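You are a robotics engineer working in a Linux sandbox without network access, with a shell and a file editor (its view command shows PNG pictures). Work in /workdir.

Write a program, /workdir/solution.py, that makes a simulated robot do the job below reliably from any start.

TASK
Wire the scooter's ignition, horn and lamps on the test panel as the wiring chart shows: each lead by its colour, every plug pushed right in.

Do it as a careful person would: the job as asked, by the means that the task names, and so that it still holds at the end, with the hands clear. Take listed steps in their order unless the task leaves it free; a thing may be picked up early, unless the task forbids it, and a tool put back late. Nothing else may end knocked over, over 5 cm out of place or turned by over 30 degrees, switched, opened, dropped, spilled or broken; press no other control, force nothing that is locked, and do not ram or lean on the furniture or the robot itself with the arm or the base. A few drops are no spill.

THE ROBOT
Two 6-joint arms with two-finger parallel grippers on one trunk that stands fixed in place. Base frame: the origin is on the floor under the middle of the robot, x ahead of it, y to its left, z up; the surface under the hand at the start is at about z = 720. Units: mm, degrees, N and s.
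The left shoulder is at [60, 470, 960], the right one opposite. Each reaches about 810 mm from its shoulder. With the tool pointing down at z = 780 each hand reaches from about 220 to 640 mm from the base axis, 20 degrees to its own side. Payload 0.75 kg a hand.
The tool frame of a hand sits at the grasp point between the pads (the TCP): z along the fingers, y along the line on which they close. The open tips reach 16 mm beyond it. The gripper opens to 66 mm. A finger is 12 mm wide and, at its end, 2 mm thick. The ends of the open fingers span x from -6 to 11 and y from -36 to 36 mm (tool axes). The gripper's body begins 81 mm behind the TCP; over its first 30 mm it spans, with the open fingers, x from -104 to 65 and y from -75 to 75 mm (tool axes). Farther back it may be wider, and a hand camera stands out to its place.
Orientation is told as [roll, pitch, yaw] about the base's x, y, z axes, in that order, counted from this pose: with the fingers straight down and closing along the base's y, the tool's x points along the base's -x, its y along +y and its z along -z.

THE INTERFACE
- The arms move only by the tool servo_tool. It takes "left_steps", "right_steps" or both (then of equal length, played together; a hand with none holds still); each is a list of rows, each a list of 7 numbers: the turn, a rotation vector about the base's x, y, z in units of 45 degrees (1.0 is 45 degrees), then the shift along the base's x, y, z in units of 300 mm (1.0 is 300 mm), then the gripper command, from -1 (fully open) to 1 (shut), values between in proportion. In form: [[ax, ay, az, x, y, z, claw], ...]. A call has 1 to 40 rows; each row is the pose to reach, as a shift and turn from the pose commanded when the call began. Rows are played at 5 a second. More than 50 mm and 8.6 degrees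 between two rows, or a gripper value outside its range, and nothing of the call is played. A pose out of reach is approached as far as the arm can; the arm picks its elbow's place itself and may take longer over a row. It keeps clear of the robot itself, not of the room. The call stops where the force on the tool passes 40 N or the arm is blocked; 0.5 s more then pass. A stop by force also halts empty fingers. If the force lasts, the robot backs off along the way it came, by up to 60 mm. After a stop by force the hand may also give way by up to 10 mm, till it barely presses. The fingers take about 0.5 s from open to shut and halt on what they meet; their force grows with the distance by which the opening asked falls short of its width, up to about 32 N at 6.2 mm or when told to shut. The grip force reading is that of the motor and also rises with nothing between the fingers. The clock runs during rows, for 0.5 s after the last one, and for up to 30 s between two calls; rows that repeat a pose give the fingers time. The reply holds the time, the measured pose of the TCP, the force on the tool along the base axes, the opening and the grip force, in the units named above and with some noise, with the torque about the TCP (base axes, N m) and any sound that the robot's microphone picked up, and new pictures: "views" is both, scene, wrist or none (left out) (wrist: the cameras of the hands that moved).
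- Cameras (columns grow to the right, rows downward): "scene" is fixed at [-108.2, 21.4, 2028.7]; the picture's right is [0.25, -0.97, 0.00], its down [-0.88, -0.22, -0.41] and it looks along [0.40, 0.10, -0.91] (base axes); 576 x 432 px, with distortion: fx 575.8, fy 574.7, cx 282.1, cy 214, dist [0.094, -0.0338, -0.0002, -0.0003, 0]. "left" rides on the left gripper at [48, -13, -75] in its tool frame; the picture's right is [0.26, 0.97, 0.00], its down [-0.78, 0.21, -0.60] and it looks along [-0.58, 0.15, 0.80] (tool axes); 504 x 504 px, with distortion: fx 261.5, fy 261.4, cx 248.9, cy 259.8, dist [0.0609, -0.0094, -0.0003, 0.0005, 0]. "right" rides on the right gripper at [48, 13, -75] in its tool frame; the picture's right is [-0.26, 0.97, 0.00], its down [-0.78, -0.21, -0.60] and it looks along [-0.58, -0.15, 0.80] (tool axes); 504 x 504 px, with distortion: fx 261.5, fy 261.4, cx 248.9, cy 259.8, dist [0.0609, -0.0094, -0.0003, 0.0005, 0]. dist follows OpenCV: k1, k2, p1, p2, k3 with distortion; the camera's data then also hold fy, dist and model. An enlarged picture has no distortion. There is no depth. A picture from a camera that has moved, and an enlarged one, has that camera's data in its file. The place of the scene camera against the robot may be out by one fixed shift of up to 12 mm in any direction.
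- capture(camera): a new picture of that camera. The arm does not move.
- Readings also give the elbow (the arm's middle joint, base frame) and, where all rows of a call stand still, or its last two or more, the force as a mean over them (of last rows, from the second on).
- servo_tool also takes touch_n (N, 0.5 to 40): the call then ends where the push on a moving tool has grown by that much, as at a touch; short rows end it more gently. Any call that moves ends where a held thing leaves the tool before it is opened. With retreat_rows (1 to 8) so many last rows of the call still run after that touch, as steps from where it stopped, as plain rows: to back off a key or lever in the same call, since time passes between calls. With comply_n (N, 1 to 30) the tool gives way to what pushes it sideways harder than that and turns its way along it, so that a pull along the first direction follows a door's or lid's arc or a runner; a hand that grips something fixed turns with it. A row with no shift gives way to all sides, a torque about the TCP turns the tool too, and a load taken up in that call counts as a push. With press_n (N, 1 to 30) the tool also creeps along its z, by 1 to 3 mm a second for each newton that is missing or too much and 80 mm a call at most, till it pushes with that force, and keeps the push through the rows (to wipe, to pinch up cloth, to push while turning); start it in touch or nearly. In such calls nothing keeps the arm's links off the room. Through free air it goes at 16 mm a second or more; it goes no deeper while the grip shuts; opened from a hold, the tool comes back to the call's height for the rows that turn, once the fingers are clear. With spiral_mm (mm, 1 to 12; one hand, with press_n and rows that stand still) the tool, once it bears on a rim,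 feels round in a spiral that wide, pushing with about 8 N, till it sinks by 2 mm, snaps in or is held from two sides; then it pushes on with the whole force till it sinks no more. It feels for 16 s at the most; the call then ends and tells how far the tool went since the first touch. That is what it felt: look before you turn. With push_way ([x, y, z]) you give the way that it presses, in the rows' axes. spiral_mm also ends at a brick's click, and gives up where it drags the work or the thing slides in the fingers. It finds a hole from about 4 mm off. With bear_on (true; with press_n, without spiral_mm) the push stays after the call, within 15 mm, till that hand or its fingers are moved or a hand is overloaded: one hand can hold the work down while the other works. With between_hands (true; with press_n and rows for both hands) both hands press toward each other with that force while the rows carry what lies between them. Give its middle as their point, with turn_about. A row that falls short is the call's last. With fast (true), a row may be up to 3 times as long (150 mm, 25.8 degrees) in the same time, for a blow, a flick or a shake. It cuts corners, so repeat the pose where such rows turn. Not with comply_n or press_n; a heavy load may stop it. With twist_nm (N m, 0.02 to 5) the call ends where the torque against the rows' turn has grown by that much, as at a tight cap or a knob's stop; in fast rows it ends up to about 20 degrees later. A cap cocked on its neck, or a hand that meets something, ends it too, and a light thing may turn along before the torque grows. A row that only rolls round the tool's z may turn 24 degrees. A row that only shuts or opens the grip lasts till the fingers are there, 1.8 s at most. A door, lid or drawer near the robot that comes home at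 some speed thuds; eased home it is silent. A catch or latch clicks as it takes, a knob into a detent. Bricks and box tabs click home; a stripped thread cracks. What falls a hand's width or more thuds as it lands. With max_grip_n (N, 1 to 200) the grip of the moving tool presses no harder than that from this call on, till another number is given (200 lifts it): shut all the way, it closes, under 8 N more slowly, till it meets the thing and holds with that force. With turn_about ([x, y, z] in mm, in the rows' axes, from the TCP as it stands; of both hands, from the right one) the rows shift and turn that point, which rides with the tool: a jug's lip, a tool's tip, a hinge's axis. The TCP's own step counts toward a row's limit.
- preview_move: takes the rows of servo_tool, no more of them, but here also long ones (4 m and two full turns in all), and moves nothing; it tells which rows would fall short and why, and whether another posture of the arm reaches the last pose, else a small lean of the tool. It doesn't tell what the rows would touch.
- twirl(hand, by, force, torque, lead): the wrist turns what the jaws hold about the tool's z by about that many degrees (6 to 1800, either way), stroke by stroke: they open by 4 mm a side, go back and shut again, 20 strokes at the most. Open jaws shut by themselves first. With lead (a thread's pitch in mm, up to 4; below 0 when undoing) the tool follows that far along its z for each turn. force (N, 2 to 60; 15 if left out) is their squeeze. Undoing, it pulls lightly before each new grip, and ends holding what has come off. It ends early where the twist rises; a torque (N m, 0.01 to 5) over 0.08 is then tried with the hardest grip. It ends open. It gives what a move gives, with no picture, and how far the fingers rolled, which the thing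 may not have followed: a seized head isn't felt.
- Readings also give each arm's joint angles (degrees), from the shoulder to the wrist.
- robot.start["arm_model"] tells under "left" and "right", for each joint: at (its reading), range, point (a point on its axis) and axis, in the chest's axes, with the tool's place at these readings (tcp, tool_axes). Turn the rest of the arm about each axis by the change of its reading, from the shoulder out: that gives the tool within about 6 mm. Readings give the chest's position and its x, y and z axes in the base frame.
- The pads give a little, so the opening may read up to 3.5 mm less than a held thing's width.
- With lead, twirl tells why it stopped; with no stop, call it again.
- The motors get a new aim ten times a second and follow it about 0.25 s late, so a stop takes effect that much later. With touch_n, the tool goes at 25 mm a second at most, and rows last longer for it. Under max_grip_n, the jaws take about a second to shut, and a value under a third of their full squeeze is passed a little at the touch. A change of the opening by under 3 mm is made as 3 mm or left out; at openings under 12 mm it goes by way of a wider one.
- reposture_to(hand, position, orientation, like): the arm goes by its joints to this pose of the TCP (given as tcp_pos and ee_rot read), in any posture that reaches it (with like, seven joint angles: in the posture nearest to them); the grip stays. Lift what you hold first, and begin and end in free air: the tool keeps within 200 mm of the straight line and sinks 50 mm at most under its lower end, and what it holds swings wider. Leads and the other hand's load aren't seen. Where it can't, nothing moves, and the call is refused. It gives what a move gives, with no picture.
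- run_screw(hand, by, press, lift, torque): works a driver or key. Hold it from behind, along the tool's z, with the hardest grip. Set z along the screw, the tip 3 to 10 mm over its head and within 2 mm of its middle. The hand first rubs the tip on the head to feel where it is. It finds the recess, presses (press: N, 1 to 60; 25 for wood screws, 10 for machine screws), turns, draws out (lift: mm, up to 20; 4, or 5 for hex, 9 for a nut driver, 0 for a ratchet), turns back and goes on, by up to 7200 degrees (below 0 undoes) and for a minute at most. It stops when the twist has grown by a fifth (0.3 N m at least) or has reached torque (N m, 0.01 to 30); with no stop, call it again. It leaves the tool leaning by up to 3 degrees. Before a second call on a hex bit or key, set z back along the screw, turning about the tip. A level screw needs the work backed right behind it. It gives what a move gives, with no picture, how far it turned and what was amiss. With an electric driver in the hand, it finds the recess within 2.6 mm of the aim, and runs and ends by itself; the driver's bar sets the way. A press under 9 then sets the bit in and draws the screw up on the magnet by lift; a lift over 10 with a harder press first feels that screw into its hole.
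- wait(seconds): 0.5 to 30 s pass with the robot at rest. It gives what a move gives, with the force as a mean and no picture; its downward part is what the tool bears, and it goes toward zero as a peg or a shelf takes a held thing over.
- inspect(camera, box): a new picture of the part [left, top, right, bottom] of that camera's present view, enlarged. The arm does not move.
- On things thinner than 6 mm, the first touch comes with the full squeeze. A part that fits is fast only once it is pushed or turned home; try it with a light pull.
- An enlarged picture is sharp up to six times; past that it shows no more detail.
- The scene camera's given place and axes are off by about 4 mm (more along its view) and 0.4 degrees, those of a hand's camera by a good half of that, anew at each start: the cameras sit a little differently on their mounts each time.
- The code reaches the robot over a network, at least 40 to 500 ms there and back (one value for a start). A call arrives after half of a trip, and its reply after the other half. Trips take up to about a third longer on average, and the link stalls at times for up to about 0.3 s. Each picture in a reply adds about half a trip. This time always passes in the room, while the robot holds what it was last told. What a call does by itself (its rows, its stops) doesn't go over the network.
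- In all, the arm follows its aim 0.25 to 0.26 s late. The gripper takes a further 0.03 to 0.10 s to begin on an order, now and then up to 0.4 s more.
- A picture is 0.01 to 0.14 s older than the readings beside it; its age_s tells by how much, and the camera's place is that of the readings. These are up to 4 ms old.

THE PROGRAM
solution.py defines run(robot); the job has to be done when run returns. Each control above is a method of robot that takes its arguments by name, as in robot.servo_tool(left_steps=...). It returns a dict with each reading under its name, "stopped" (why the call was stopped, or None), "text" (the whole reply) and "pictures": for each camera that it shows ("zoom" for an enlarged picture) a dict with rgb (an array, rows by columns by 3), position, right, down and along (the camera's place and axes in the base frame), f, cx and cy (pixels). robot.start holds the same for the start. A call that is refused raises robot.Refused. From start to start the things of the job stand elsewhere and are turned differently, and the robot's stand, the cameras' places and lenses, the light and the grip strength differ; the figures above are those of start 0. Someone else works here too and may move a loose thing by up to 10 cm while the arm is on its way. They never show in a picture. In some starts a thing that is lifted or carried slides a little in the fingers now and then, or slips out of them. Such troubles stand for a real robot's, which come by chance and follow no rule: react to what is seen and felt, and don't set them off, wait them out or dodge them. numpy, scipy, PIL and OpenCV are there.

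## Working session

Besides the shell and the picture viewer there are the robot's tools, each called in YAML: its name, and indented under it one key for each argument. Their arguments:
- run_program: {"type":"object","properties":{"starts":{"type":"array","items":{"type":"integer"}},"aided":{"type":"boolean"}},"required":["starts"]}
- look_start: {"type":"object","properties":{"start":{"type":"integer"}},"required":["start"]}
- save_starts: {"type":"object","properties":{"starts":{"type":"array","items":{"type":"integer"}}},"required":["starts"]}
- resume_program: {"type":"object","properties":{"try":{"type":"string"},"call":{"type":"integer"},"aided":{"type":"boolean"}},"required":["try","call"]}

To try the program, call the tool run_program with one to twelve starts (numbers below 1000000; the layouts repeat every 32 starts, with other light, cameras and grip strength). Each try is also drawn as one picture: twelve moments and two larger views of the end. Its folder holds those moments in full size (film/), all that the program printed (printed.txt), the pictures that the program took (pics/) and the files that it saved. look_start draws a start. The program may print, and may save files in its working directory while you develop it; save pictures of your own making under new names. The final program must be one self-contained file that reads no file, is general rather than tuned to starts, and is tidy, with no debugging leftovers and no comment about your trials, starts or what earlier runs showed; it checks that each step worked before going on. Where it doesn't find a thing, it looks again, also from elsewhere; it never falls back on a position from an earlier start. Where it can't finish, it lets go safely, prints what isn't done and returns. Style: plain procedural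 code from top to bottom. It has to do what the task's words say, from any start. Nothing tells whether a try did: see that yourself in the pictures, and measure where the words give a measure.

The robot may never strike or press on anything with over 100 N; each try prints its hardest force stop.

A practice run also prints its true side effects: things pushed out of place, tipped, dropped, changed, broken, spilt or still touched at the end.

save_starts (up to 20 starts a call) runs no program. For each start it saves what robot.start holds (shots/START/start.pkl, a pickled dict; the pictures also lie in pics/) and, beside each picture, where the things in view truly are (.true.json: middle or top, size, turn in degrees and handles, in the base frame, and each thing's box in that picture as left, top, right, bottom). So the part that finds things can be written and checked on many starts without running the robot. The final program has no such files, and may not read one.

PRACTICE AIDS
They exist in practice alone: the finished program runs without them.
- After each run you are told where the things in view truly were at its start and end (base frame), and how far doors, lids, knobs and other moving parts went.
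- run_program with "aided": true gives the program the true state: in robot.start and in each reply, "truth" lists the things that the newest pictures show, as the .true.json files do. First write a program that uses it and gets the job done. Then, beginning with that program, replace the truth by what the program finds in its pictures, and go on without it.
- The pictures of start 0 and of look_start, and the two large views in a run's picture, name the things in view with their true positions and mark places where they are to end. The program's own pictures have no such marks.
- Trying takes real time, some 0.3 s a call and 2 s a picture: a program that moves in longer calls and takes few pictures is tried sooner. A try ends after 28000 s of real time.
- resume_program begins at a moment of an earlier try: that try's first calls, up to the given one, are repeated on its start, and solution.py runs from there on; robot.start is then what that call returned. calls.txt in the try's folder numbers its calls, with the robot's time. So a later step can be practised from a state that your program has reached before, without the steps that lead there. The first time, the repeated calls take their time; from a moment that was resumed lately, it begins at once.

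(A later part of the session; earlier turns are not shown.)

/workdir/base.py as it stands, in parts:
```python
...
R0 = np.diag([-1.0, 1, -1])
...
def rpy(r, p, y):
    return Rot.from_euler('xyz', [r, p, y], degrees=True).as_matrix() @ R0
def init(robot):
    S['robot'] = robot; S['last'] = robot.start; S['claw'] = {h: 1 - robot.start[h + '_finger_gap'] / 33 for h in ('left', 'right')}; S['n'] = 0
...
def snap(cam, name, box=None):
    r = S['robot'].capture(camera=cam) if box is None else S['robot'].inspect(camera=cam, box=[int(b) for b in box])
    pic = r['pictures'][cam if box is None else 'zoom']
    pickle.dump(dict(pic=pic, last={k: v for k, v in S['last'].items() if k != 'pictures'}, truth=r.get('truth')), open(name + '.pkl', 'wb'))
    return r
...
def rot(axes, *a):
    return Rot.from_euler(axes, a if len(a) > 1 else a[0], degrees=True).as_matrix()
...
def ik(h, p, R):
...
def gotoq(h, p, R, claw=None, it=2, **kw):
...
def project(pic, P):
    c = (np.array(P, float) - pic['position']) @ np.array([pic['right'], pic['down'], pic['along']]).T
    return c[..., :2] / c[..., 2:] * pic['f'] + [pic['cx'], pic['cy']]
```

View /workdir/tmp/o766.png

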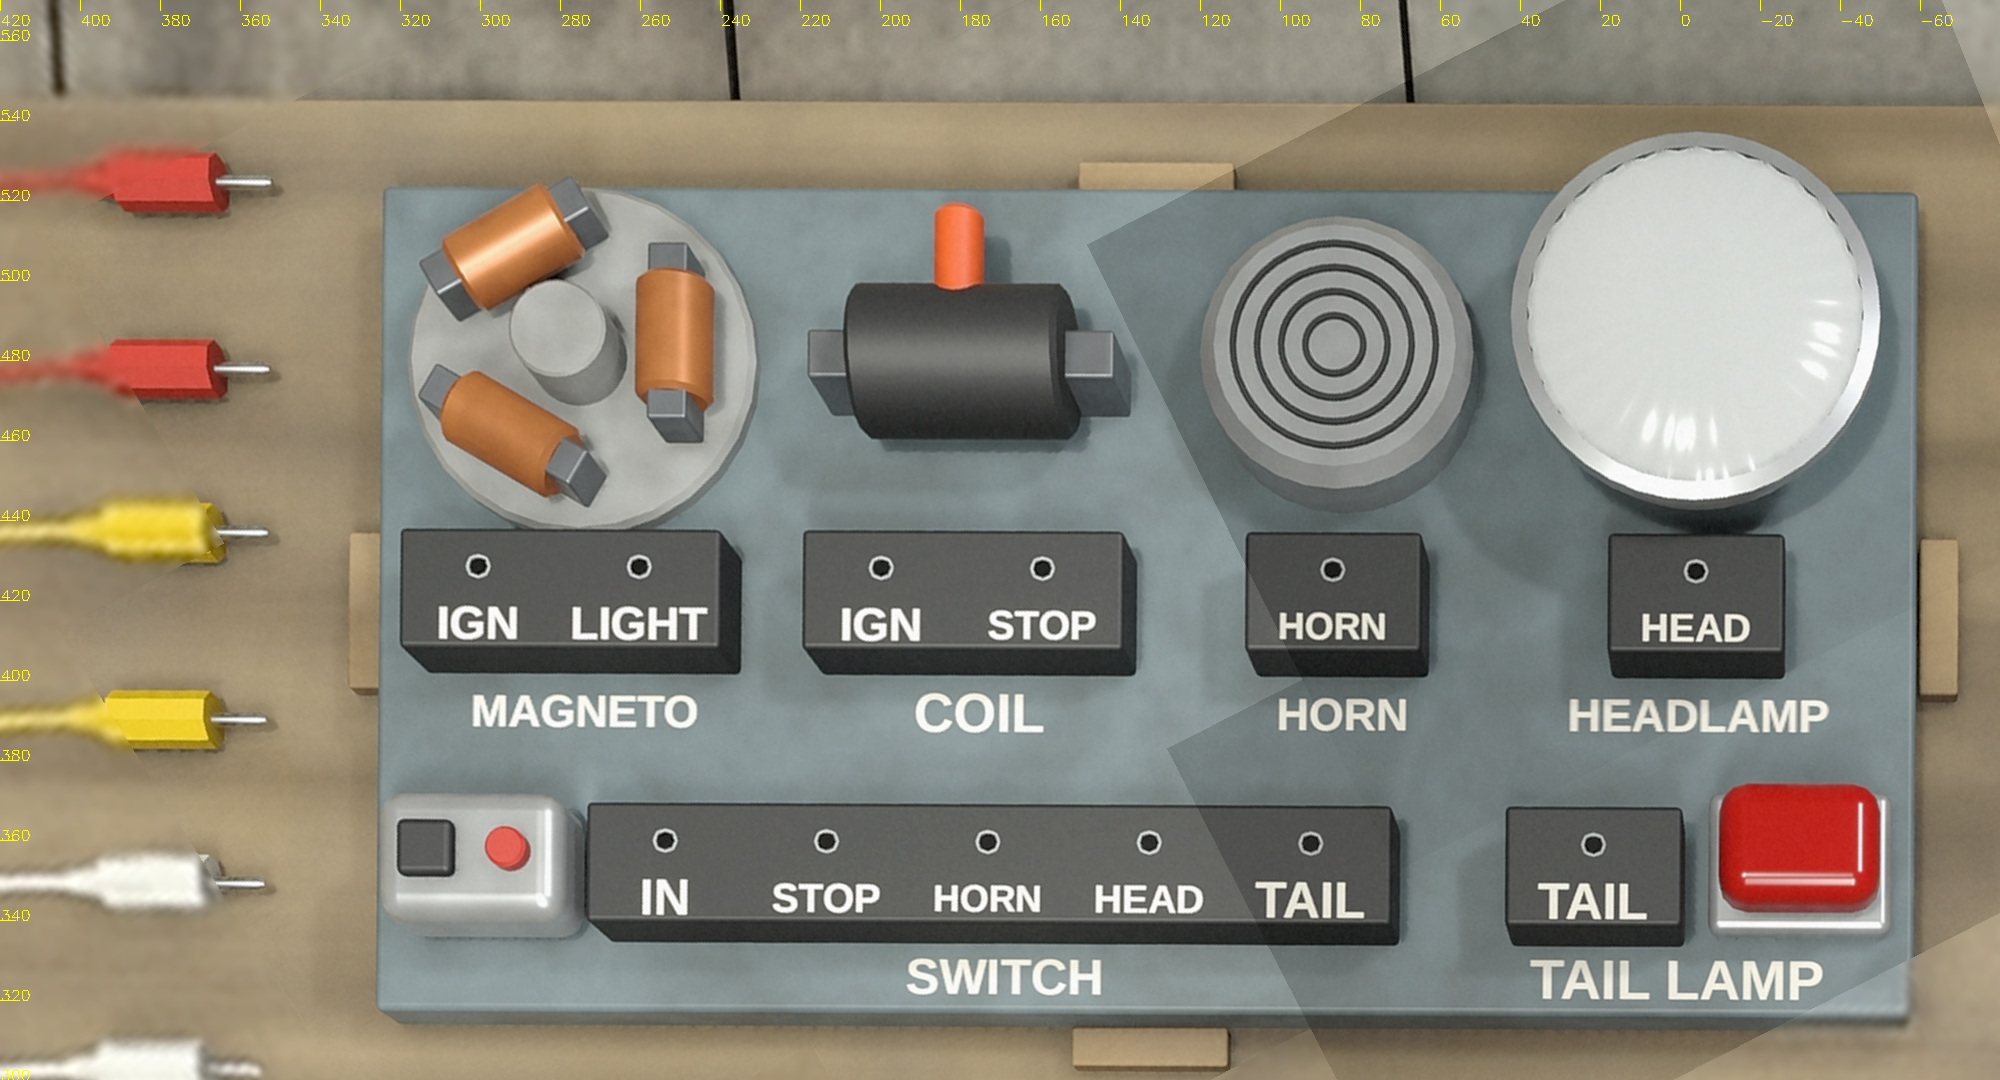

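```bash
cd /workdir; cat > e3.py <<'EOF'
def tilt(az, t):
    # fingers point along heading az, t degrees off straight down; the camera is underneath for t > 0
    return rot('Z', az) @ rot('Y', -t) @ R0
def run(robot):
    init(robot)
    C = np.array([436, 137, 764.])
    gotoq('right', np.array([330, -300, 950]), rpy(0, 0, 0), it=1)
    gotoq('left', np.array([300, 560, 950]), rpy(0, 0, 0), it=1)
    snap('scene', 'parked')
    k = 0
    for off, az, t in [((0, 60, 190), 0, 0), ((0, -40, 150), -20, 0), ((0, 120, 120), 0, 0), ((-10, 120, 120), -40, 20), ((-10, 120, 110), -40, 50), ((-10, 120, 110), -10, 50),
                       ((-10, 20, 110), -30, 50), ((-60, 70, 110), -60, 50), ((-60, 70, 110), -90, 50), ((-30, 190, 110), -90, 20), ((-30, 220, 110), 90, -20), ((-30, 220, 90), 90, -40), ((0, 220, 90), 90, -40), ((0, 60, 190), 0, 0)]:
        if gotoq('left', C + off, tilt(az, t), claw=-1, it=1):
            snap('left', f'l{k}', [0, 0, 504, 504])
        k += 1
    gotoq('left', np.array([300, 560, 950]), rpy(0, 0, 0), it=1)
    k = 0
    for off, az, t in [((0, -160, 150), 0, 0), ((-20, -100, 120), 20, 10), ((-10, -140, 110), 40, 50), ((-10, -140, 110), 10, 50), ((-10, -50, 110), 30, 50),
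                       ((-60, -10, 110), 60, 50), ((-60, -70, 110), 90, 50), ((-30, -190, 110), 90, 20), ((-30, -200, 110), 0, 0), ((-30, -220, 110), -90, -20), ((-30, -220, 90), -90, -40), ((0, -220, 90), -90, -40), ((0, -160, 150), 0, 0)]:
        if gotoq('right', C + off, tilt(az, t), claw=-1, it=1):
            snap('right', f'r{k}', [0, 0, 504, 504])
        k += 1
EOF
cat base.py e3.py > solution.py; python3 - <<'EOF'
exec(open('/workdir/solution.py').read())
C = np.array([436, 137, 764.])
for off, az, t in [((0, 60, 190), 0, 0), ((0, -40, 150), -20, 0), ((0, 120, 120), 0, 0), ((-10, 120, 120), -40, 20), ((-10, 120, 110), -40, 50), ((-10, 120, 110), -10, 50),
                       ((-10, 20, 110), -30, 50), ((-60, 70, 110), -60, 50), ((-60, 70, 110), -90, 50), ((-30, 190, 110), -90, 20), ((-30, 220, 110), 90, -20), ((-30, 220, 90), 90, -40), ((0, 220, 90), 90, -40), ((0, 60, 190), 0, 0)]:
    print(off,az,t,ik('left',C+off,tilt(az,t)))
for off, az, t in [((0, -160, 150), 0, 0), ((-20, -100, 120), 20, 10), ((-10, -140, 110), 40, 50), ((-10, -140, 110), 10, 50), ((-10, -50, 110), 30, 50),
                       ((-60, -10, 110), 60, 50), ((-60, -70, 110), 90, 50), ((-30, -190, 110), 90, 20), ((-30, -200, 110), 0, 0), ((-30, -220, 110), -90, -20), ((-30, -220, 90), -90, -40), ((0, -220, 90), -90, -40), ((0, -160, 150), 0, 0)]:
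    print(off,az,t,ik('right',C+off,tilt(az,t)))
EOF
```

```text
(0, 60, 190) 0 0 [array([-35.98,  22.6 ,  78.91,   0.  ,  78.48, -35.98])]
(0, -40, 150) -20 0 [array([-44.77,  38.27,  60.23,   0.  ,  81.5 , -24.77])]
(0, 120, 120) 0 0 [array([-29.53,  21.08,  95.52,   0.  ,  63.4 , -29.53])]
(-10, 120, 120) -40 20 [array([-28.32,  10.01, 115.23,  -6.87,  35.34,  16.6 ])]
(-10, 120, 110) -40 50 [array([ -24.73,    8.15,  136.91, -139.66,   18.16,  151.05]), array([-24.73,   8.15, 136.91,  40.34, -18.16, -28.95])]
(-10, 120, 110) -10 50 [array([ -40.91,    9.58,  134.61,  111.73,   25.06, -134.8 ]), array([-40.91,   9.58, 134.61, -68.27, -25.06,  45.2 ])]
(-10, 20, 110) -30 50 [array([ -45.38,   15.78,  124.22,  126.93,   14.72, -137.88]), array([-45.38,  15.78, 124.22, -53.07, -14.72,  42.12])]
(-60, 70, 110) -60 50 [array([ -28.56,    7.99,  137.16, -112.93,   25.71,  136.6 ]), array([-28.56,   7.99, 137.16,  67.07, -25.71, -43.4 ])]
(-60, 70, 110) -90 50 [array([-19.16,  16.09, 123.69, -72.86,  49.22, 126.33]), array([-19.16,  16.09, 123.69, 107.14, -49.22, -53.67])]
(-30, 190, 110) -90 20 [array([-12.17,  10.79, 116.44, -25.39,  51.25,  93.62]), array([-12.17,  10.79, 116.44, 154.61, -51.25, -86.38])]
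(-30, 220, 110) 90 -20 [array([ -7.34,  10.  , 117.6 , -25.3 ,  52.55, -81.78]), array([ -7.34,  10.  , 117.6 , 154.7 , -52.55,  98.22])]
(-30, 220, 90) 90 -40 [array([  2.57,  16.95, 120.86, -50.15,  56.76, -53.34]), array([  2.57,  16.95, 120.86, 129.85, -56.76, 126.66])]
(0, 220, 90) 90 -40 [array([  2.37,  20.99, 113.82, -48.8 ,  58.6 , -56.15]), array([  2.37,  20.99, 113.82, 131.2 , -58.6 , 123.85])]
(0, 60, 190) 0 0 [array([-35.98,  22.6 ,  78.91,   0.  ,  78.48, -35.98])]
(0, -160, 150) 0 0 []
(-20, -100, 120) 20 10 []
(-10, -140, 110) 40 50 [array([ 55.99,  31.21,  96.36, -74.02,  12.68,  84.08]), array([ 55.99,  31.21,  96.36, 105.98, -12.68, -95.92])]
(-10, -140, 110) 10 50 [array([ 63.97,  38.41,  82.75, -62.91,  44.09,  96.01]), array([ 63.97,  38.41,  82.75, 117.09, -44.09, -83.99])]
(-10, -50, 110) 30 50 [array([ 64.1 ,  46.58,  67.02, -52.03,  33.01,  70.57]), array([  64.1 ,   46.58,   67.02,  127.97,  -33.01, -109.43])]
(-60, -10, 110) 60 50 [array([62.72, 44.24, 71.55, -8.43, 14.39,  9.92]), array([  62.72,   44.24,   71.55,  171.57,  -14.39, -170.08])]
(-60, -70, 110) 90 50 [array([ 50.53,  39.61,  80.45,  61.9 ,  33.51, -85.25]), array([  50.53,   39.61,   80.45, -118.1 ,  -33.51,   94.75])]
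(-30, -190, 110) 90 20 [array([ 45.21,  33.22,  79.56,  17.32,  54.01, -53.39]), array([  45.21,   33.22,   79.56, -162.68,  -54.01,  126.61])]
(-30, -200, 110) 0 0 [array([49.63, 41.26, 62.61,  0.  , 76.12, 49.63])]
(-30, -220, 110) -90 -20 [array([ 42.64,  29.47,  86.15,  18.61,  52.03, 122.71]), array([  42.64,   29.47,   86.15, -161.39,  -52.03,  -57.29])]
(-30, -220, 90) -90 -40 [array([36.76, 28.8 , 99.71, 55.05, 38.93, 86.22]), array([  36.76,   28.8 ,   99.71, -124.95,  -38.93,  -93.78])]
(0, -220, 90) -90 -40 [array([34.5 , 32.46, 92.92, 52.01, 42.23, 88.43]), array([  34.5 ,   32.46,   92.92, -127.99,  -42.23,  -91.57])]
(0, -160, 150) 0 0 []
```

```bash
cd /workdir; python3 - <<'EOF'
s=open('e3.py').read()
s=s.replace("((0, -160, 150), 0, 0), ((-20, -100, 120), 20, 10)","((-40, -160, 150), 30, 15), ((-30, -100, 120), 40, 25)").replace("((0, -160, 150), 0, 0)]","((-40, -160, 150), 30, 15)]")
open('e3.py','w').write(s)
EOF
cat base.py e3.py > solution.py
```

```text
(no output)
```

run_program:
  starts: [4]

```text
start 4: the program ran to its end; ended at 116 s after 58 calls; force stops 0; side effects: none; picture: runs/006_start4/film.png
truly, at the start (base frame, mm): red lead middle [523.0, 471.0, 735.0]; red plug middle [499.0, 387.0, 739.0], turned 0.0 degrees; red plug middle [547.0, 387.0, 739.0], turned 0.0 degrees; yellow lead middle [433.0, 471.0, 735.0]; yellow plug middle [409.0, 387.0, 739.0], turned 0.0 degrees; yellow plug middle [457.0, 387.0, 739.0], turned 0.0 degrees; white lead middle [343.0, 471.0, 735.0]; white plug middle [319.0, 388.0, 739.0], turned 0.0 degrees; white plug middle [367.0, 388.0, 739.0], turned 0.0 degrees; green lead middle [520.0, -198.0, 735.0]; green plug middle [496.0, -114.0, 739.0], turned 0.0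 degrees; green plug middle [544.0, -114.0, 739.0], turned 0.0 degrees; blue lead middle [430.0, -197.0, 735.0]; blue plug middle [406.0, -114.0, 739.0], turned 0.0 degrees; blue plug middle [454.0, -114.0, 739.0], turned 0.0 degrees; purple lead middle [339.0, -197.0, 735.0]
truly, at the end (base frame, mm): red lead middle [523.0, 471.0, 735.0]; red plug middle [499.0, 387.0, 739.0], turned 0.0 degrees; red plug middle [547.0, 387.0, 739.0], turned 0.0 degrees; yellow lead middle [433.0, 471.0, 735.0]; yellow plug middle [409.0, 387.0, 739.0], turned 0.0 degrees; yellow plug middle [457.0, 387.0, 739.0], turned 0.0 degrees; white lead middle [343.0, 471.0, 735.0]; white plug middle [319.0, 388.0, 739.0], turned 0.0 degrees; white plug middle [367.0, 388.0, 739.0], turned 0.0 degrees; green lead middle [520.0, -198.0, 735.0]; green plug middle [496.0, -114.0, 739.0], turned 0.0 degrees; green plug middle [544.0, -114.0, 739.0], turned 0.0 degrees; blue lead middle [430.0, -197.0, 735.0]; blue plug middle [406.0, -114.0, 739.0], turned 0.0 degrees; blue plug middle [454.0, -114.0, 739.0], turned 0.0 degrees; purple lead middle [339.0, -197.0, 735.0]
 0.2] finger_gap=66.0 joint angles=[55.3, 34.2, 0.0, 69.5, -7.0, 63.5, 27.5] t=70.5 stop=None
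right gotoq [406.  37. 884.] tcp_pos=[408.0, 36.3, 883.6] ee_rot=[0.2, -24.9, 39.6] ft_force=[-4.0, -5.0, -0.5] finger_gap=66.0 joint angles=[57.9, 41.9, 0.0, 63.4, -9.4, 51.3, 22.5] t=72.8 stop=None
right gotoq [426.  -3. 874.] tcp_pos=[425.3, -1.0, 864.1] ee_rot=[-0.5, -49.7, 40.4] ft_force=[2.5, 4.9, -3.3] finger_gap=66.0 joint angles=[56.2, 32.7, 0.0, 95.8, -76.8, 12.8, 86.8] t=76.6 stop=None
right gotoq [426.  -3. 874.] tcp_pos=[426.2, -5.1, 886.6] ee_rot=[-0.7, -51.1, 11.0] ft_force=[-1.9, -5.0, 0.4] finger_gap=66.0 joint angles=[64.0, 37.0, 0.0, 83.5, -63.8, 44.4, 95.6] t=79.5 stop=None
right gotoq [426.  87. 874.] tcp_pos=[427.2, 85.4, 873.1] ee_rot=[0.3, -49.8, 28.8] ft_force=[-2.3, -5.2, 2.0] finger_gap=66.0 joint angles=[64.0, 46.8, 0.0, 66.7, -51.8, 33.6, 71.0] t=82.2 stop=None
right gotoq [376. 127. 874.] tcp_pos=[371.8, 127.8, 854.8] ee_rot=[0.9, -48.1, 60.1] ft_force=[3.6, 6.7, -2.5] finger_gap=66.0 joint angles=[62.8, 46.3, 0.0, 70.6, -4.1, 15.2, 5.7] t=86.0 stop=None
right gotoq [376.  67. 874.] tcp_pos=[378.1, 68.9, 880.6] ee_rot=[2.3, -51.3, 88.1] ft_force=[4.3, 5.8, -2.0] finger_gap=66.0 joint angles=[50.0, 39.9, 0.0, 79.3, 63.2, 35.0, -85.1] t=90.9 stop=None
right gotoq [406. -53. 874.] tcp_pos=[403.2, -54.6, 878.9] ee_rot=[0.5, -20.3, 90.5] ft_force=[1.1, 1.7, -2.4] finger_gap=66.0 joint angles=[45.1, 32.6, 0.0, 79.8, 18.1, 54.8, -54.4] t=94.1 stop=None
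right gotoq [406. -63. 874.] tcp_pos=[408.9, -64.2, 887.0] ee_rot=[-2.2, -0.9, 0.6] ft_force=[-3.2, -5.0, -0.5] finger_gap=66.0 joint angles=[50.1, 41.8, 0.0, 59.2, -2.1, 80.0, 49.9] t=99.4 stop=None
right gotoq [406. -83. 874.] tcp_pos=[403.3, -82.0, 862.8] ee_rot=[-0.9, 17.8, -90.1] ft_force=[4.1, 4.8, -1.1] finger_gap=66.0 joint angles=[43.4, 31.4, 0.0, 84.7, 16.9, 53.3, 124.4] t=104.2 stop=None
right gotoq [406. -83. 854.] tcp_pos=[405.2, -83.4, 856.2] ee_rot=[-0.7, 40.2, -91.3] ft_force=[4.8, 3.3, -1.6] finger_gap=66.0 joint angles=[36.8, 28.5, 0.0, 100.0, 55.5, 38.8, 86.9] t=107.2 stop=None
right gotoq [436. -83. 854.] tcp_pos=[436.9, -84.5, 863.9] ee_rot=[0.9, 40.5, -89.8] ft_force=[-3.9, -1.8, -0.5] finger_gap=66.0 joint angles=[34.4, 31.2, 0.0, 93.4, 52.2, 42.1, 88.4] t=109.4 stop=None
right gotoq [396. -23. 914.] tcp_pos=[397.7, -24.7, 913.9] ee_rot=[0.3, -13.3, 30.1] ft_force=[-4.4, -5.9, -0.6] finger_gap=66.0 joint angles=[54.7, 35.6, 0.0, 66.2, -5.7, 66.2, 26.3] t=115.5 stop=None
```

```bash
cd /workdir; cat > ref.py <<'EOF'
exec(open('/workdir/base.py').read())
from scipy.optimize import least_squares
def load(d,n): return pickle.load(open(f'{d}/{n}.pkl','rb'))['pic']
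d='runs/005_start4'
SOCK=np.array([(1,y,0) for y in (162,122,62,22,-50,-140)]+[(-67,y,0) for y in (115,75,35,-5,-45,-115)],float)
pics=[load(d,f's{i}') for i in range(6)]
def proj(pic,P,x):
    R=Rot.from_rotvec(x[:3]).as_matrix()
    return project(pic,P@R.T+x[3:6])
x=np.array([0,0,-0.004,425,137.5,766.])
k=10
def rect(pic,x,c,hx,hy,k=10):
    X,Y=np.meshgrid(np.arange(hx*k,-hx*k-1,-1)/k,np.arange(hy*k,-hy*k-1,-1)/k,indexing='ij')
    uv=proj(pic,np.dstack([X,Y,X*0])+c,x).astype(np.float32)
    return cv2.remap(pic['rgb'].astype(np.float32).mean(2),uv[...,0],uv[...,1],cv2.INTER_CUBIC,borderValue=-1000)
g=np.arange(-40,41)/10; r=np.hypot(*np.meshgrid(g,g))
T=cv2.GaussianBlur(np.where(r<2.1,0,np.where(r<2.9,1,0.3)).astype(np.float32),(0,0),3)
for it in range(3):
    obs=[]
    for i,pic in enumerate(pics):
        for j,c in enumerate(SOCK):
            im=rect(pic,x,c,7,7)
            if im.min()<-100: continue
            m=cv2.matchTemplate(im,T,cv2.TM_CCOEFF_NORMED); _,v,_,(u,w)=cv2.minMaxLoc(m)
            du=0.5*(m[w,u-1]-m[w,u+1])/(m[w,u-1]-2*m[w,u]+m[w,u+1]); dw=0.5*(m[w-1,u]-m[w+1,u])/(m[w-1,u]-2*m[w,u]+m[w+1,u])
            off=np.array([30-w-dw,30-u-du,0])/10
            obs.append((i,j,proj(pic,c+off,x),off,v))
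    f=lambda x: np.concatenate([proj(pics[i],SOCK[j],x)-uv for i,j,uv,_,_ in obs]+[x[:2]*30])
    x=least_squares(f,x,x_scale=[1e-3]*3+[1]*3).x
print(x, np.degrees(x[:3]))
for i,j,uv,off,v in obs: print(i,j,off,round(v,2))
k=8
out={}
for z in (0,-20):
    acc=0;w=0
    for pic in pics:
        im=rect(pic,x,np.array([0,0,z]),110,200,k)
        ok=cv2.erode((im>=-20).astype(np.uint8),np.ones((21,21)))>0
        im=im/np.percentile(im[ok],45)
        acc=acc+im*ok;w=w+ok
    out[z]=(acc/np.maximum(w,1)).astype(np.float32)
pickle.dump(out,open('tmp/ref.pkl','wb'))
cv2.imwrite('tmp/a.png',np.clip(out[0][700:1760:,:]*100,0,255)[::2,::2])
EOF
python3 ref.py
```

```text
[ -0.     0.01  -0.01 423.73 135.81 774.5 ] [-0.23  0.51 -0.33]
0 0 [-0.03 -0.02  0.  ] 0.94
0 1 [-0.02 -0.01  0.  ] 0.93
0 2 [-0.02 -0.01  0.  ] 0.94
0 6 [ 0. -0.  0.] 0.94
0 7 [-0.  0.  0.] 0.93
0 8 [0.01 0.   0.  ] 0.93
1 2 [-0.01 -0.    0.  ] 0.93
1 3 [ 0. -0.  0.] 0.93
1 4 [0.01 0.01 0.  ] 0.93
1 7 [0.01 0.01 0.  ] 0.93
1 8 [0.01 0.01 0.  ] 0.93
1 9 [0.01 0.01 0.  ] 0.92
1 10 [0.02 0.02 0.  ] 0.93
2 4 [-0.02 -0.02  0.  ] 0.92
2 5 [-0.02 -0.02  0.  ] 0.93
2 10 [-0.01 -0.01  0.  ] 0.92
2 11 [-0.01 -0.    0.  ] 0.92
3 0 [0.01 0.01 0.  ] 0.94
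3 1 [0.01 0.02 0.  ] 0.94
3 2 [0.02 0.02 0.  ] 0.94
4 2 [-0.   -0.02  0.  ] 0.93
4 3 [-0.   -0.01  0.  ] 0.94
4 4 [ 0.01 -0.    0.  ] 0.93
5 4 [0.   0.01 0.  ] 0.93
5 5 [0.01 0.01 0.  ] 0.93[ WARN:0@9.475] global loadsave.cpp:1063 imwrite_ Unsupported depth image for selected encoder is fallbacked to CV_8U.
```

```bash
cd /workdir; cat > font.py <<'EOF'
import numpy as np, cv2, pickle
from scipy.optimize import minimize
GLYPHS = {
    'A': (72, "11 6 33 63 39 63 61 6, 22 23 50 23"),
    'C': (72, "62 51 53 61 39 64 19 56 12 35 19 13 39 5 54 9 63 19"),
    'D': (72, "14 6 14 63 38 63 56 54 61 35 56 15 38 6 14 6"),
    'E': (67, "56 63 14 63 14 6 57 6, 14 35 53 35"),
    'G': (78, "64 52 54 62 39 64 19 56 12 35 19 13 39 5 54 7 65 13 65 31 46 31"),
    'H': (72, "14 6 14 63, 58 6 58 63, 14 35 58 35"),
    'I': (28, "14 6 14 63"),
    'L': (61, "14 63 14 6 52 6"),
    'M': (83, "13 6 13 63 21 63 42 6 62 63 70 63 70 6"),
    'N': (72, "13 6 13 63 17 63 55 6 59 6 59 63"),
    'O': (78, "39 5 19 13 12 35 19 56 39 64 59 56 66 35 59 13 39 5"),
    'P': (67, "14 6 14 63 42 63 56 55 56 38 42 30 14 30"),
    'R': (72, "14 6 14 63 45 63 59 56 59 40 45 32 14 32, 42 32 59 6"),
    'S': (67, "54 54 45 63 33 64 20 62 13 51 20 40 46 32 56 20 48 8 33 5 19 8 11 17"),
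    'T': (61, "7 63 54 63, 30 63 30 6"),
    'W': (94, "9 63 26 6 47 63 68 6 85 63"),
    ' ': (28, "")}
def strokes(word, x, y, size, kern=7):
    out, pen = [], 0
    for before, letter in zip(' ' + word, word):
        pen -= kern * (before + letter == 'TA') + 2 * (before + letter == 'TO')
        advance, lines = GLYPHS[letter]
        out += [np.array(line.split(), float).reshape(-1, 2) + [pen, 0] for line in lines.split(',') if line]
        pen += advance
    return [np.c_[x + (s[:, 1] - 34.5) * size / 100, y - (s[:, 0] - pen / 2) * size / 100] for s in out]
if __name__ == '__main__':
    ref = pickle.load(open('tmp/ref.pkl', 'rb'))
    W = [('IGN', -13, 162, 11.5, 0), ('LIGHT', -13, 122, 11.5, 0), ('IGN', -13, 62, 11.5, 0), ('STOP', -13, 22, 10, 0), ('HORN', -13, -50, 9.2, 0), ('HEAD', -13, -140, 9.5, 0),
         ('IN', -81, 115, 12.5, 0), ('STOP', -81, 75, 10, 0), ('HORN', -81, 35, 9.2, 0), ('HEAD', -81, -5, 9.5, 0), ('TAIL', -81, -45, 12.5, 0), ('TAIL', -81, -115, 12.5, 0),
         ('MAGNETO', -28, 142, 11.5, -20), ('COIL', -28, 42, 14, -20), ('HORN', -28, -50, 11.5, -20), ('HEADLAMP', -28, -140, 11.5, -20), ('SWITCH', -95, 35, 12.7, -20), ('TAIL LAMP', -95, -134, 14, -20)]
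    rows = []
    for w, x, y, s, z in W:
        hx, hy = 6, int(len(w) * s * 0.35 + 3)
        i0, j0 = int((110 - x - hx) * 8), int((200 - y - hy) * 8)
        real = ref[z][i0:i0 + hx * 16 + 1, j0:j0 + hy * 16 + 1]
        real = np.maximum(real, np.percentile(real, 30))
        def draw(p):
            im = np.zeros((real.shape[0] * 4, real.shape[1] * 4), np.uint8)
            pts = [np.round((np.c_[y + hy - q[:, 1], x + hx - q[:, 0]] * 32 + 1.5) * 16).astype(np.int32) for q in strokes(w, *p)]
            cv2.polylines(im, pts, False, 255, int(round(s * 0.13 * 32)), cv2.LINE_AA, 4)
            return cv2.GaussianBlur(cv2.resize(im.astype(np.float32), None, fx=.25, fy=.25, interpolation=cv2.INTER_AREA), (0, 0), 2)
        f = lambda p: -np.corrcoef(draw(p).ravel(), real.ravel())[0, 1]
        best = min((minimize(f, p0, method='Nelder-Mead', options=dict(initial_simplex=p0 + np.r_[np.zeros((1, 3)), np.eye(3) * .4], xatol=.01, fatol=1e-4)) for p0 in (np.array([x, y, s]), np.array([x + .5, y, s * 1.04]))), key=lambda r: r.fun)
        print(w, best.x.round(2), z, round(best.fun, 3))
        im = np.dstack([draw(best.x), (real - real.min()) / np.ptp(real) * 255, (real - real.min()) / np.ptp(real) * 255]).astype(np.uint8)
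        rows.append(np.pad(im, ((0, 0), (0, 800 - im.shape[1]), (0, 0))))
    cv2.imwrite('tmp/a.png', cv2.resize(np.hstack([np.vstack(rows[:9])[:, :360], np.vstack(rows[9:])]), None, fx=.6, fy=.6))
EOF
python3 font.py
```

```text
IGN [-13.09 162.01  11.61] 0 -0.961
LIGHT [-13.09 122.06  11.36] 0 -0.957
IGN [-13.09  62.02  11.63] 0 -0.961
STOP [-13.12  21.96  10.05] 0 -0.954
HORN [-13.01 -49.99   9.2 ] 0 -0.955
HEAD [ -13.06 -140.02    9.69] 0 -0.967
IN [-81.07 114.98  12.64] 0 -0.978
STOP [-81.13  74.93  10.04] 0 -0.955
HORN [-81.01  34.99   9.2 ] 0 -0.956
HEAD [-81.03  -5.03   9.68] 0 -0.967
TAIL [-81.03 -44.97  12.67] 0 -0.967
TAIL [ -81.05 -114.97   12.7 ] 0 -0.965
MAGNETO [-28.12 141.85  11.34] -20 -0.959
COIL [-28.12  41.99  14.13] -20 -0.945
HORN [-28.16 -50.    11.37] -20 -0.957
HEADLAMP [ -28.05 -140.07   11.7 ] -20 -0.965
SWITCH [-95.04  35.04  12.69] -20 -0.93
TAIL LAMP [ -95.03 -135.03   14.09] -20 -0.958
```

```bash
cd /workdir; cat > vis.py <<'EOF'
from scipy.optimize import least_squares
SOCKETS = {
    'MAGNETO IGN': (1, 162, 11.6), 'MAGNETO LIGHT': (1, 122, 11.35), 'COIL IGN': (1, 62, 11.6), 'COIL STOP': (1, 22, 10.05),
    'HORN HORN': (1, -50, 9.2), 'HEADLAMP HEAD': (1, -140, 9.7), 'SWITCH IN': (-67, 115, 12.65), 'SWITCH STOP': (-67, 75, 10.05),
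    'SWITCH HORN': (-67, 35, 9.2), 'SWITCH HEAD': (-67, -5, 9.7), 'SWITCH TAIL': (-67, -45, 12.7), 'TAIL LAMP TAIL': (-67, -115, 12.7)}
CAPTIONS = {'MAGNETO': (-28, 141.9, 11.35), 'COIL': (-28, 42, 14.1), 'HORN': (-28, -50, 11.35), 'HEADLAMP': (-28, -140, 11.7),
            'SWITCH': (-95, 35, 12.7), 'TAIL LAMP': (-95, -135, 14.1)}
PLATE_Z, BOARD_Z = -20.0, -32.0
from font import GLYPHS, strokes

def frame(R=np.eye(3), p=(0, 0, 0)):
    T = np.eye(4); T[:3, :3] = R; T[:3, 3] = p
    return T
def nudge(v):
    """Rigid motion from a rotation vector in degrees and a shift."""
    return frame(cv2.Rodrigues(np.radians(np.array(v[:3], float)))[0], v[3:6])
def twist(T):
    return np.r_[Rot.from_matrix(T[:3, :3]).as_rotvec(degrees=True), T[:3, 3]]
inv = np.linalg.inv
def apply(T, P):
    return np.asarray(P, float) @ T[:3, :3].T + T[:3, 3]
def camera_frame(pic):
    u, _, vt = np.linalg.svd(np.array([pic['right'], pic['down'], pic['along']], float).T)
    return frame(u @ vt, pic['position'])
def pixels(pic, T, P):
    c = (np.asarray(P, float) - T[:3, 3]) @ T[:3, :3]
    return c[..., :2] / np.maximum(c[..., 2:], 1.0) * pic['f'] + [pic['cx'], pic['cy']]
def flatten(pic, image, T, centre, half, k):
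    """The level patch round centre as seen from straight above, k pixels to the mm; rows run along x, columns along y."""
    n = np.round(np.array(half) * k).astype(int)
    K = np.array([[pic['f'], 0, pic['cx']], [0, pic['f'], pic['cy']], [0, 0, 1]])
    H = K @ inv(T)[:3] @ np.array([[0, 1 / k, centre[0] - n[0] / k], [1 / k, 0, centre[1] - n[1] / k], [0, 0, centre[2]], [0, 0, 1]])
    return cv2.warpPerspective(image, H, (2 * n[1] + 1, 2 * n[0] + 1), flags=cv2.INTER_LINEAR | cv2.WARP_INVERSE_MAP)
def landmarks():
    marks = []
    ring = np.radians(np.arange(0, 361, 15))
    words = [(name.split()[-1], x - 14.07, y, size, 0.0) for name, (x, y, size) in SOCKETS.items()]
    words += [(name, x - 0.07, y, size, PLATE_Z) for name, (x, y, size) in CAPTIONS.items()]
    for x, y, _ in SOCKETS.values():
        marks.append(dict(centre=np.array([x, y, 0.0]), half=(5, 5), lines=[2.55 * np.c_[np.cos(ring), np.sin(ring)] + [x, y]], width=0.85))
    for word, x, y, size, z in words:
        lines = strokes(word, x, y, size)
        low, high = np.vstack(lines)[:, 1].min() - 2.5, np.vstack(lines)[:, 1].max() + 2.5
        parts = max(1, round((high - low) / 17))
        for i in range(parts):
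            span = (high - low) / parts
            marks.append(dict(centre=np.array([x, low + span * (i + 0.5), z]), half=(0.345 * size + 1, span / 2), lines=lines, width=0.13 * size))
    for mark in marks:
        n = np.round((np.array(mark['half']) + 4) * 12).astype(int)
        mark['print'] = np.zeros(2 * n + 1, np.uint8)
        cv2.polylines(mark['print'], [np.round(((s - mark['centre'][:2]) * 12 + n)[:, ::-1] * 16).astype(np.int32) for s in mark['lines']],
                      False, 255, round(mark['width'] * 12), cv2.LINE_AA, 4)
    return marks
MARKS = landmarks()
def match_mark(pic, grey, T, mark, reach):
    c = mark['centre']
    uv = pixels(pic, T, c + np.array([[0, 0, 0], [1, 0, 0], [0, 1, 0]]))
    J = (uv[1:] - uv[0]).T
    scale = np.linalg.svd(J, compute_uv=False)
    slack = (reach - 5) * scale[0]
    if (c - T[:3, 3]) @ T[:3, 2] < 30 or scale[1] < 0.45 or np.any(uv[0] < -slack) or np.any(uv[0] > np.array(grey.shape[::-1]) + slack):
        return None
    k = 2 if reach > 8 else 3 if reach > 3 else 4 if scale[0] < 4 else 6
    spread = inv(J.T @ J) * 1.0 + np.eye(2) * (0.5 if reach > 8 else 0.15) ** 2
    g = np.stack(np.mgrid[-4 * k:4 * k + 1, -4 * k:4 * k + 1], -1) / k
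    kernel = np.exp(-0.5 * np.einsum('abi,ij,abj->ab', g, inv(spread), g))
    n = np.round(np.array(mark['half']) * k).astype(int)
    middle = np.array(mark['print'].shape) // 2
    sharp = cv2.GaussianBlur(mark['print'].astype(np.float32), (0, 0), 4.0 / k)
    sharp = sharp[middle[0] % (12 // k)::12 // k, middle[1] % (12 // k)::12 // k]
    middle = middle // (12 // k)
    template = cv2.filter2D(sharp, -1, kernel)[middle[0] - n[0]:middle[0] + n[0] + 1, middle[1] - n[1]:middle[1] + n[1] + 1]
    seen = flatten(pic, grey, T, c, (n + round(reach * k)) / k, k)
    score = cv2.matchTemplate(seen, template.astype(np.float32), cv2.TM_CCOEFF_NORMED)
    return np.nan_to_num(score).clip(-1, 1), k
def peak(score):
    i, j = np.unravel_index(np.argmax(score), score.shape)
    if not (0 < i < score.shape[0] - 1 and 0 < j < score.shape[1] - 1):
        return np.zeros(2), 0.0
    s = score[i - 1:i + 2, j - 1:j + 2].astype(float)
    cross = (s[2, 2] + s[0, 0] - s[0, 2] - s[2, 0]) / 4
    curve = np.array([[s[0, 1] + s[2, 1] - 2 * s[1, 1], cross], [cross, s[1, 0] + s[1, 2] - 2 * s[1, 1]]]) - 1e-6 * np.eye(2)
    step = -np.linalg.solve(curve, [(s[2, 1] - s[0, 1]) / 2, (s[1, 2] - s[1, 0]) / 2])
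    return np.array([i, j]) + step.clip(-1, 1) - np.array(score.shape) // 2, s[1, 1]
def locate(pic, prior, cov, reach):
    """The camera's pose over the panel from the labels and socket rings in its picture; prior @ nudge(v), v ~ cov."""
    grey = pic['rgb'].astype(np.float32).mean(2)
    weight = np.linalg.cholesky(inv(cov)).T
    v = np.zeros(6)
    for r in [r for r in (reach, 7, 3) if r <= reach] + [1.5]:
        T = prior @ nudge(v)
        maps = [(mark, *m) for mark in MARKS for m in [match_mark(pic, grey, T, mark, r)] if m]
        if len(maps) < 3:
            return None
        shift = np.zeros(2)
        if r > 8:
            votes = sum(cv2.dilate((score - 0.5).clip(0) ** 2, np.ones((13, 13))) for _, score, _ in maps)
            shift = np.array(np.unravel_index(np.argmax(cv2.GaussianBlur(votes, (0, 0), 2)), votes.shape))
            maps = [(mark, np.pad(score, 14)[shift[0]:shift[0] + 29, shift[1]:shift[1] + 29], k) for mark, score, k in maps]
            shift = (shift - np.array(votes.shape) // 2) / 2
        found = [(mark['centre'], np.r_[shift + offset / k, 0]) for mark, score, k in maps for offset, best in [peak(score)] if best > (0.6 if r > 3 else 0.75)]
        if len(found) < 3:
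            return None
        P = np.array([c for c, _ in found])
        uv = pixels(pic, T, P + [d for _, d in found])
        noise = np.hypot(0.25, 0.08 * pic['f'] / np.linalg.norm(P - T[:3, 3], axis=1))[:, None]
        for tolerance in (30, 10, 4, 2.5)[(r < 3) * 2:3 + (r < 3)]:
            for _ in range(4):
                miss = (pixels(pic, prior @ nudge(v), P) - uv) / noise
                w = 1 / np.sqrt(1 + (np.linalg.norm(miss, axis=1, keepdims=True) / tolerance) ** 4)
                A = np.stack([(w * ((pixels(pic, prior @ nudge(v + d), P) - uv) / noise - miss)).ravel() for d in np.eye(6) * 0.01], 1) / 0.01
                v = v - np.linalg.lstsq(np.vstack([A, weight]), np.r_[(w * miss).ravel(), weight @ v], rcond=None)[0]
    good = np.linalg.norm(miss, axis=1) < 3
    return dict(v=v, T=prior @ nudge(v), info=A.T @ A, count=int(good.sum()), found=len(P), rms=float(np.sqrt((miss[good] ** 2).mean())) if good.any() else 9, P=P, uv=uv, good=good)
EOF
cat > t1.py <<'EOF'
exec(open('base.py').read()); exec(open('vis.py').read())
import glob,os
Tp=frame(rot('Z',-0.2),[436,137,764])
cov=np.diag([4,4,4,15,15,15.])**2
ims=[];data=[]
for h,c in (('left','l'),('right','r')):
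  for k in range(14):
    f=f'runs/006_start4/{c}{k}.pkl'
    if not os.path.exists(f): continue
    d=pickle.load(open(f,'rb')); pic=d['pic']
    Tr=inv(Tp)@camera_frame(pic)
    t=time.time(); r=locate(pic,Tr,cov,45); t=time.time()-t
    im=pic['rgb'][:,:,::-1].copy()
    if r:
        E=r['T']@inv(Tr)
        print(c,k,r['count'],r['found'],round(r['rms'],2),'rot',twist(E)[:3],'pos',r['T'][:3,3]-Tr[:3,3],'sd',np.sqrt(np.diag(inv(r['info']+inv(cov))))[[0,3]],round(t,2))
        for uv,g in zip(r['uv'],r['good']): cv2.circle(im,tuple(int(a) for a in uv),3,(0,255,0) if g else (0,0,255),-1)
        data.append((h,d['last'],camera_frame(pic),r))
    else: print(c,k,None)
    cv2.putText(im,c+str(k),(3,20),0,0.7,(0,255,255),2)
    ims.append(cv2.resize(im,None,fx=.6,fy=.6))
pickle.dump(data,open('tmp/cal4.pkl','wb'))
while len(ims)%7: ims.append(ims[0]*0)
cv2.imwrite('tmp/a.png',np.vstack([np.hstack(ims[i:i+7]) for i in range(0,14,7)]))
EOF
python3 t1.py
```

```text
l 0 27 27 0.31 rot [ 0.27  0.18 -0.33] pos [ 3.42  0.79 -6.22] sd [0.21 0.54] 0.22
l 1 26 26 0.36 rot [ 0.34  0.25 -0.33] pos [ 3.83 -0.31 -5.69] sd [0.17 0.28] 0.19
l 2 16 16 0.35 rot [ 0.25  0.34 -0.39] pos [ 3.6   0.28 -6.49] sd [0.24 0.68] 0.13
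l 3 25 26 0.53 rot [ 0.18  0.49 -0.49] pos [ 3.15 -1.84 -5.91] sd [0.1  0.26] 0.2
l 4 8 8 0.39 rot [ 0.4   0.09 -0.25] pos [ 4.75 -1.76 -5.92] sd [0.3  0.49] 0.11
l 5 None
l 6 None
l 7 27 27 0.49 rot [ 0.52 -0.21 -0.01] pos [ 4.03 -1.99 -4.49] sd [0.07 0.2 ] 0.18
l 8 21 21 0.46 rot [ 0.31 -0.45  0.11] pos [ 2.9  -2.75 -4.7 ] sd [0.06 0.27] 0.15
l 9 26 26 0.4 rot [-0.08 -0.59 -0.15] pos [ 3.75 -3.11 -6.2 ] sd [0.1  0.44] 0.16
l 10 None
l 11 21 21 0.35 rot [-0.24  0.37 -0.67] pos [ 1.85 -0.24 -7.71] sd [0.11 0.5 ] 0.15
l 12 21 21 0.34 rot [-0.21  0.31 -0.68] pos [ 1.85 -0.51 -7.49] sd [0.1  0.39] 0.15
l 13 27 27 0.34 rot [ 0.27  0.18 -0.34] pos [ 3.37  0.73 -6.09] sd [0.21 0.54] 0.2
r 0 25 25 0.3 rot [-0.4   1.88 -3.93] pos [ 4.87 -4.2  -4.28] sd [0.12 0.31] 0.2
r 1 29 29 0.4 rot [-0.1   2.33 -3.86] pos [ 5.61 -4.88 -5.01] sd [0.09 0.22] 0.22
r 2 4 4 0.25 rot [ 1.49  2.4  -4.29] pos [-54.74  47.14  -5.52] sd [0.71 1.74] 0.19
r 3 None
r 4 None
r 5 25 25 0.39 rot [-0.01  3.5  -3.15] pos [ 7.08 -5.28 -6.48] sd [0.06 0.2 ] 0.18
r 6 23 23 0.36 rot [ 0.38  4.1  -1.77] pos [ 4.61 -2.84 -3.58] sd [0.06 0.33] 0.17
r 7 25 25 0.52 rot [-0.34  2.88 -3.29] pos [ 4.06 -4.5  -4.34] sd [0.1  0.51] 0.16
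r 8 7 7 0.15 rot [-0.72  1.73 -3.77] pos [ 5.9  -4.25 -3.64] sd [0.52 1.8 ] 0.09
r 9 13 13 0.48 rot [ 0.03  2.9  -3.32] pos [ 6.18 -5.48 -5.54] sd [0.21 1.06] 0.1
r 10 20 20 0.49 rot [ 0.91  3.94 -2.24] pos [ 7.45 -3.2  -4.01] sd [0.1  0.53] 0.16
r 11 22 22 0.34 rot [ 0.78  4.04 -2.15] pos [ 7.62 -3.16 -3.54] sd [0.11 0.46] 0.18
r 12 26 26 0.33 rot [-0.45  1.93 -3.85] pos [ 4.77 -4.24 -4.  ] sd [0.12 0.32] 0.21
```

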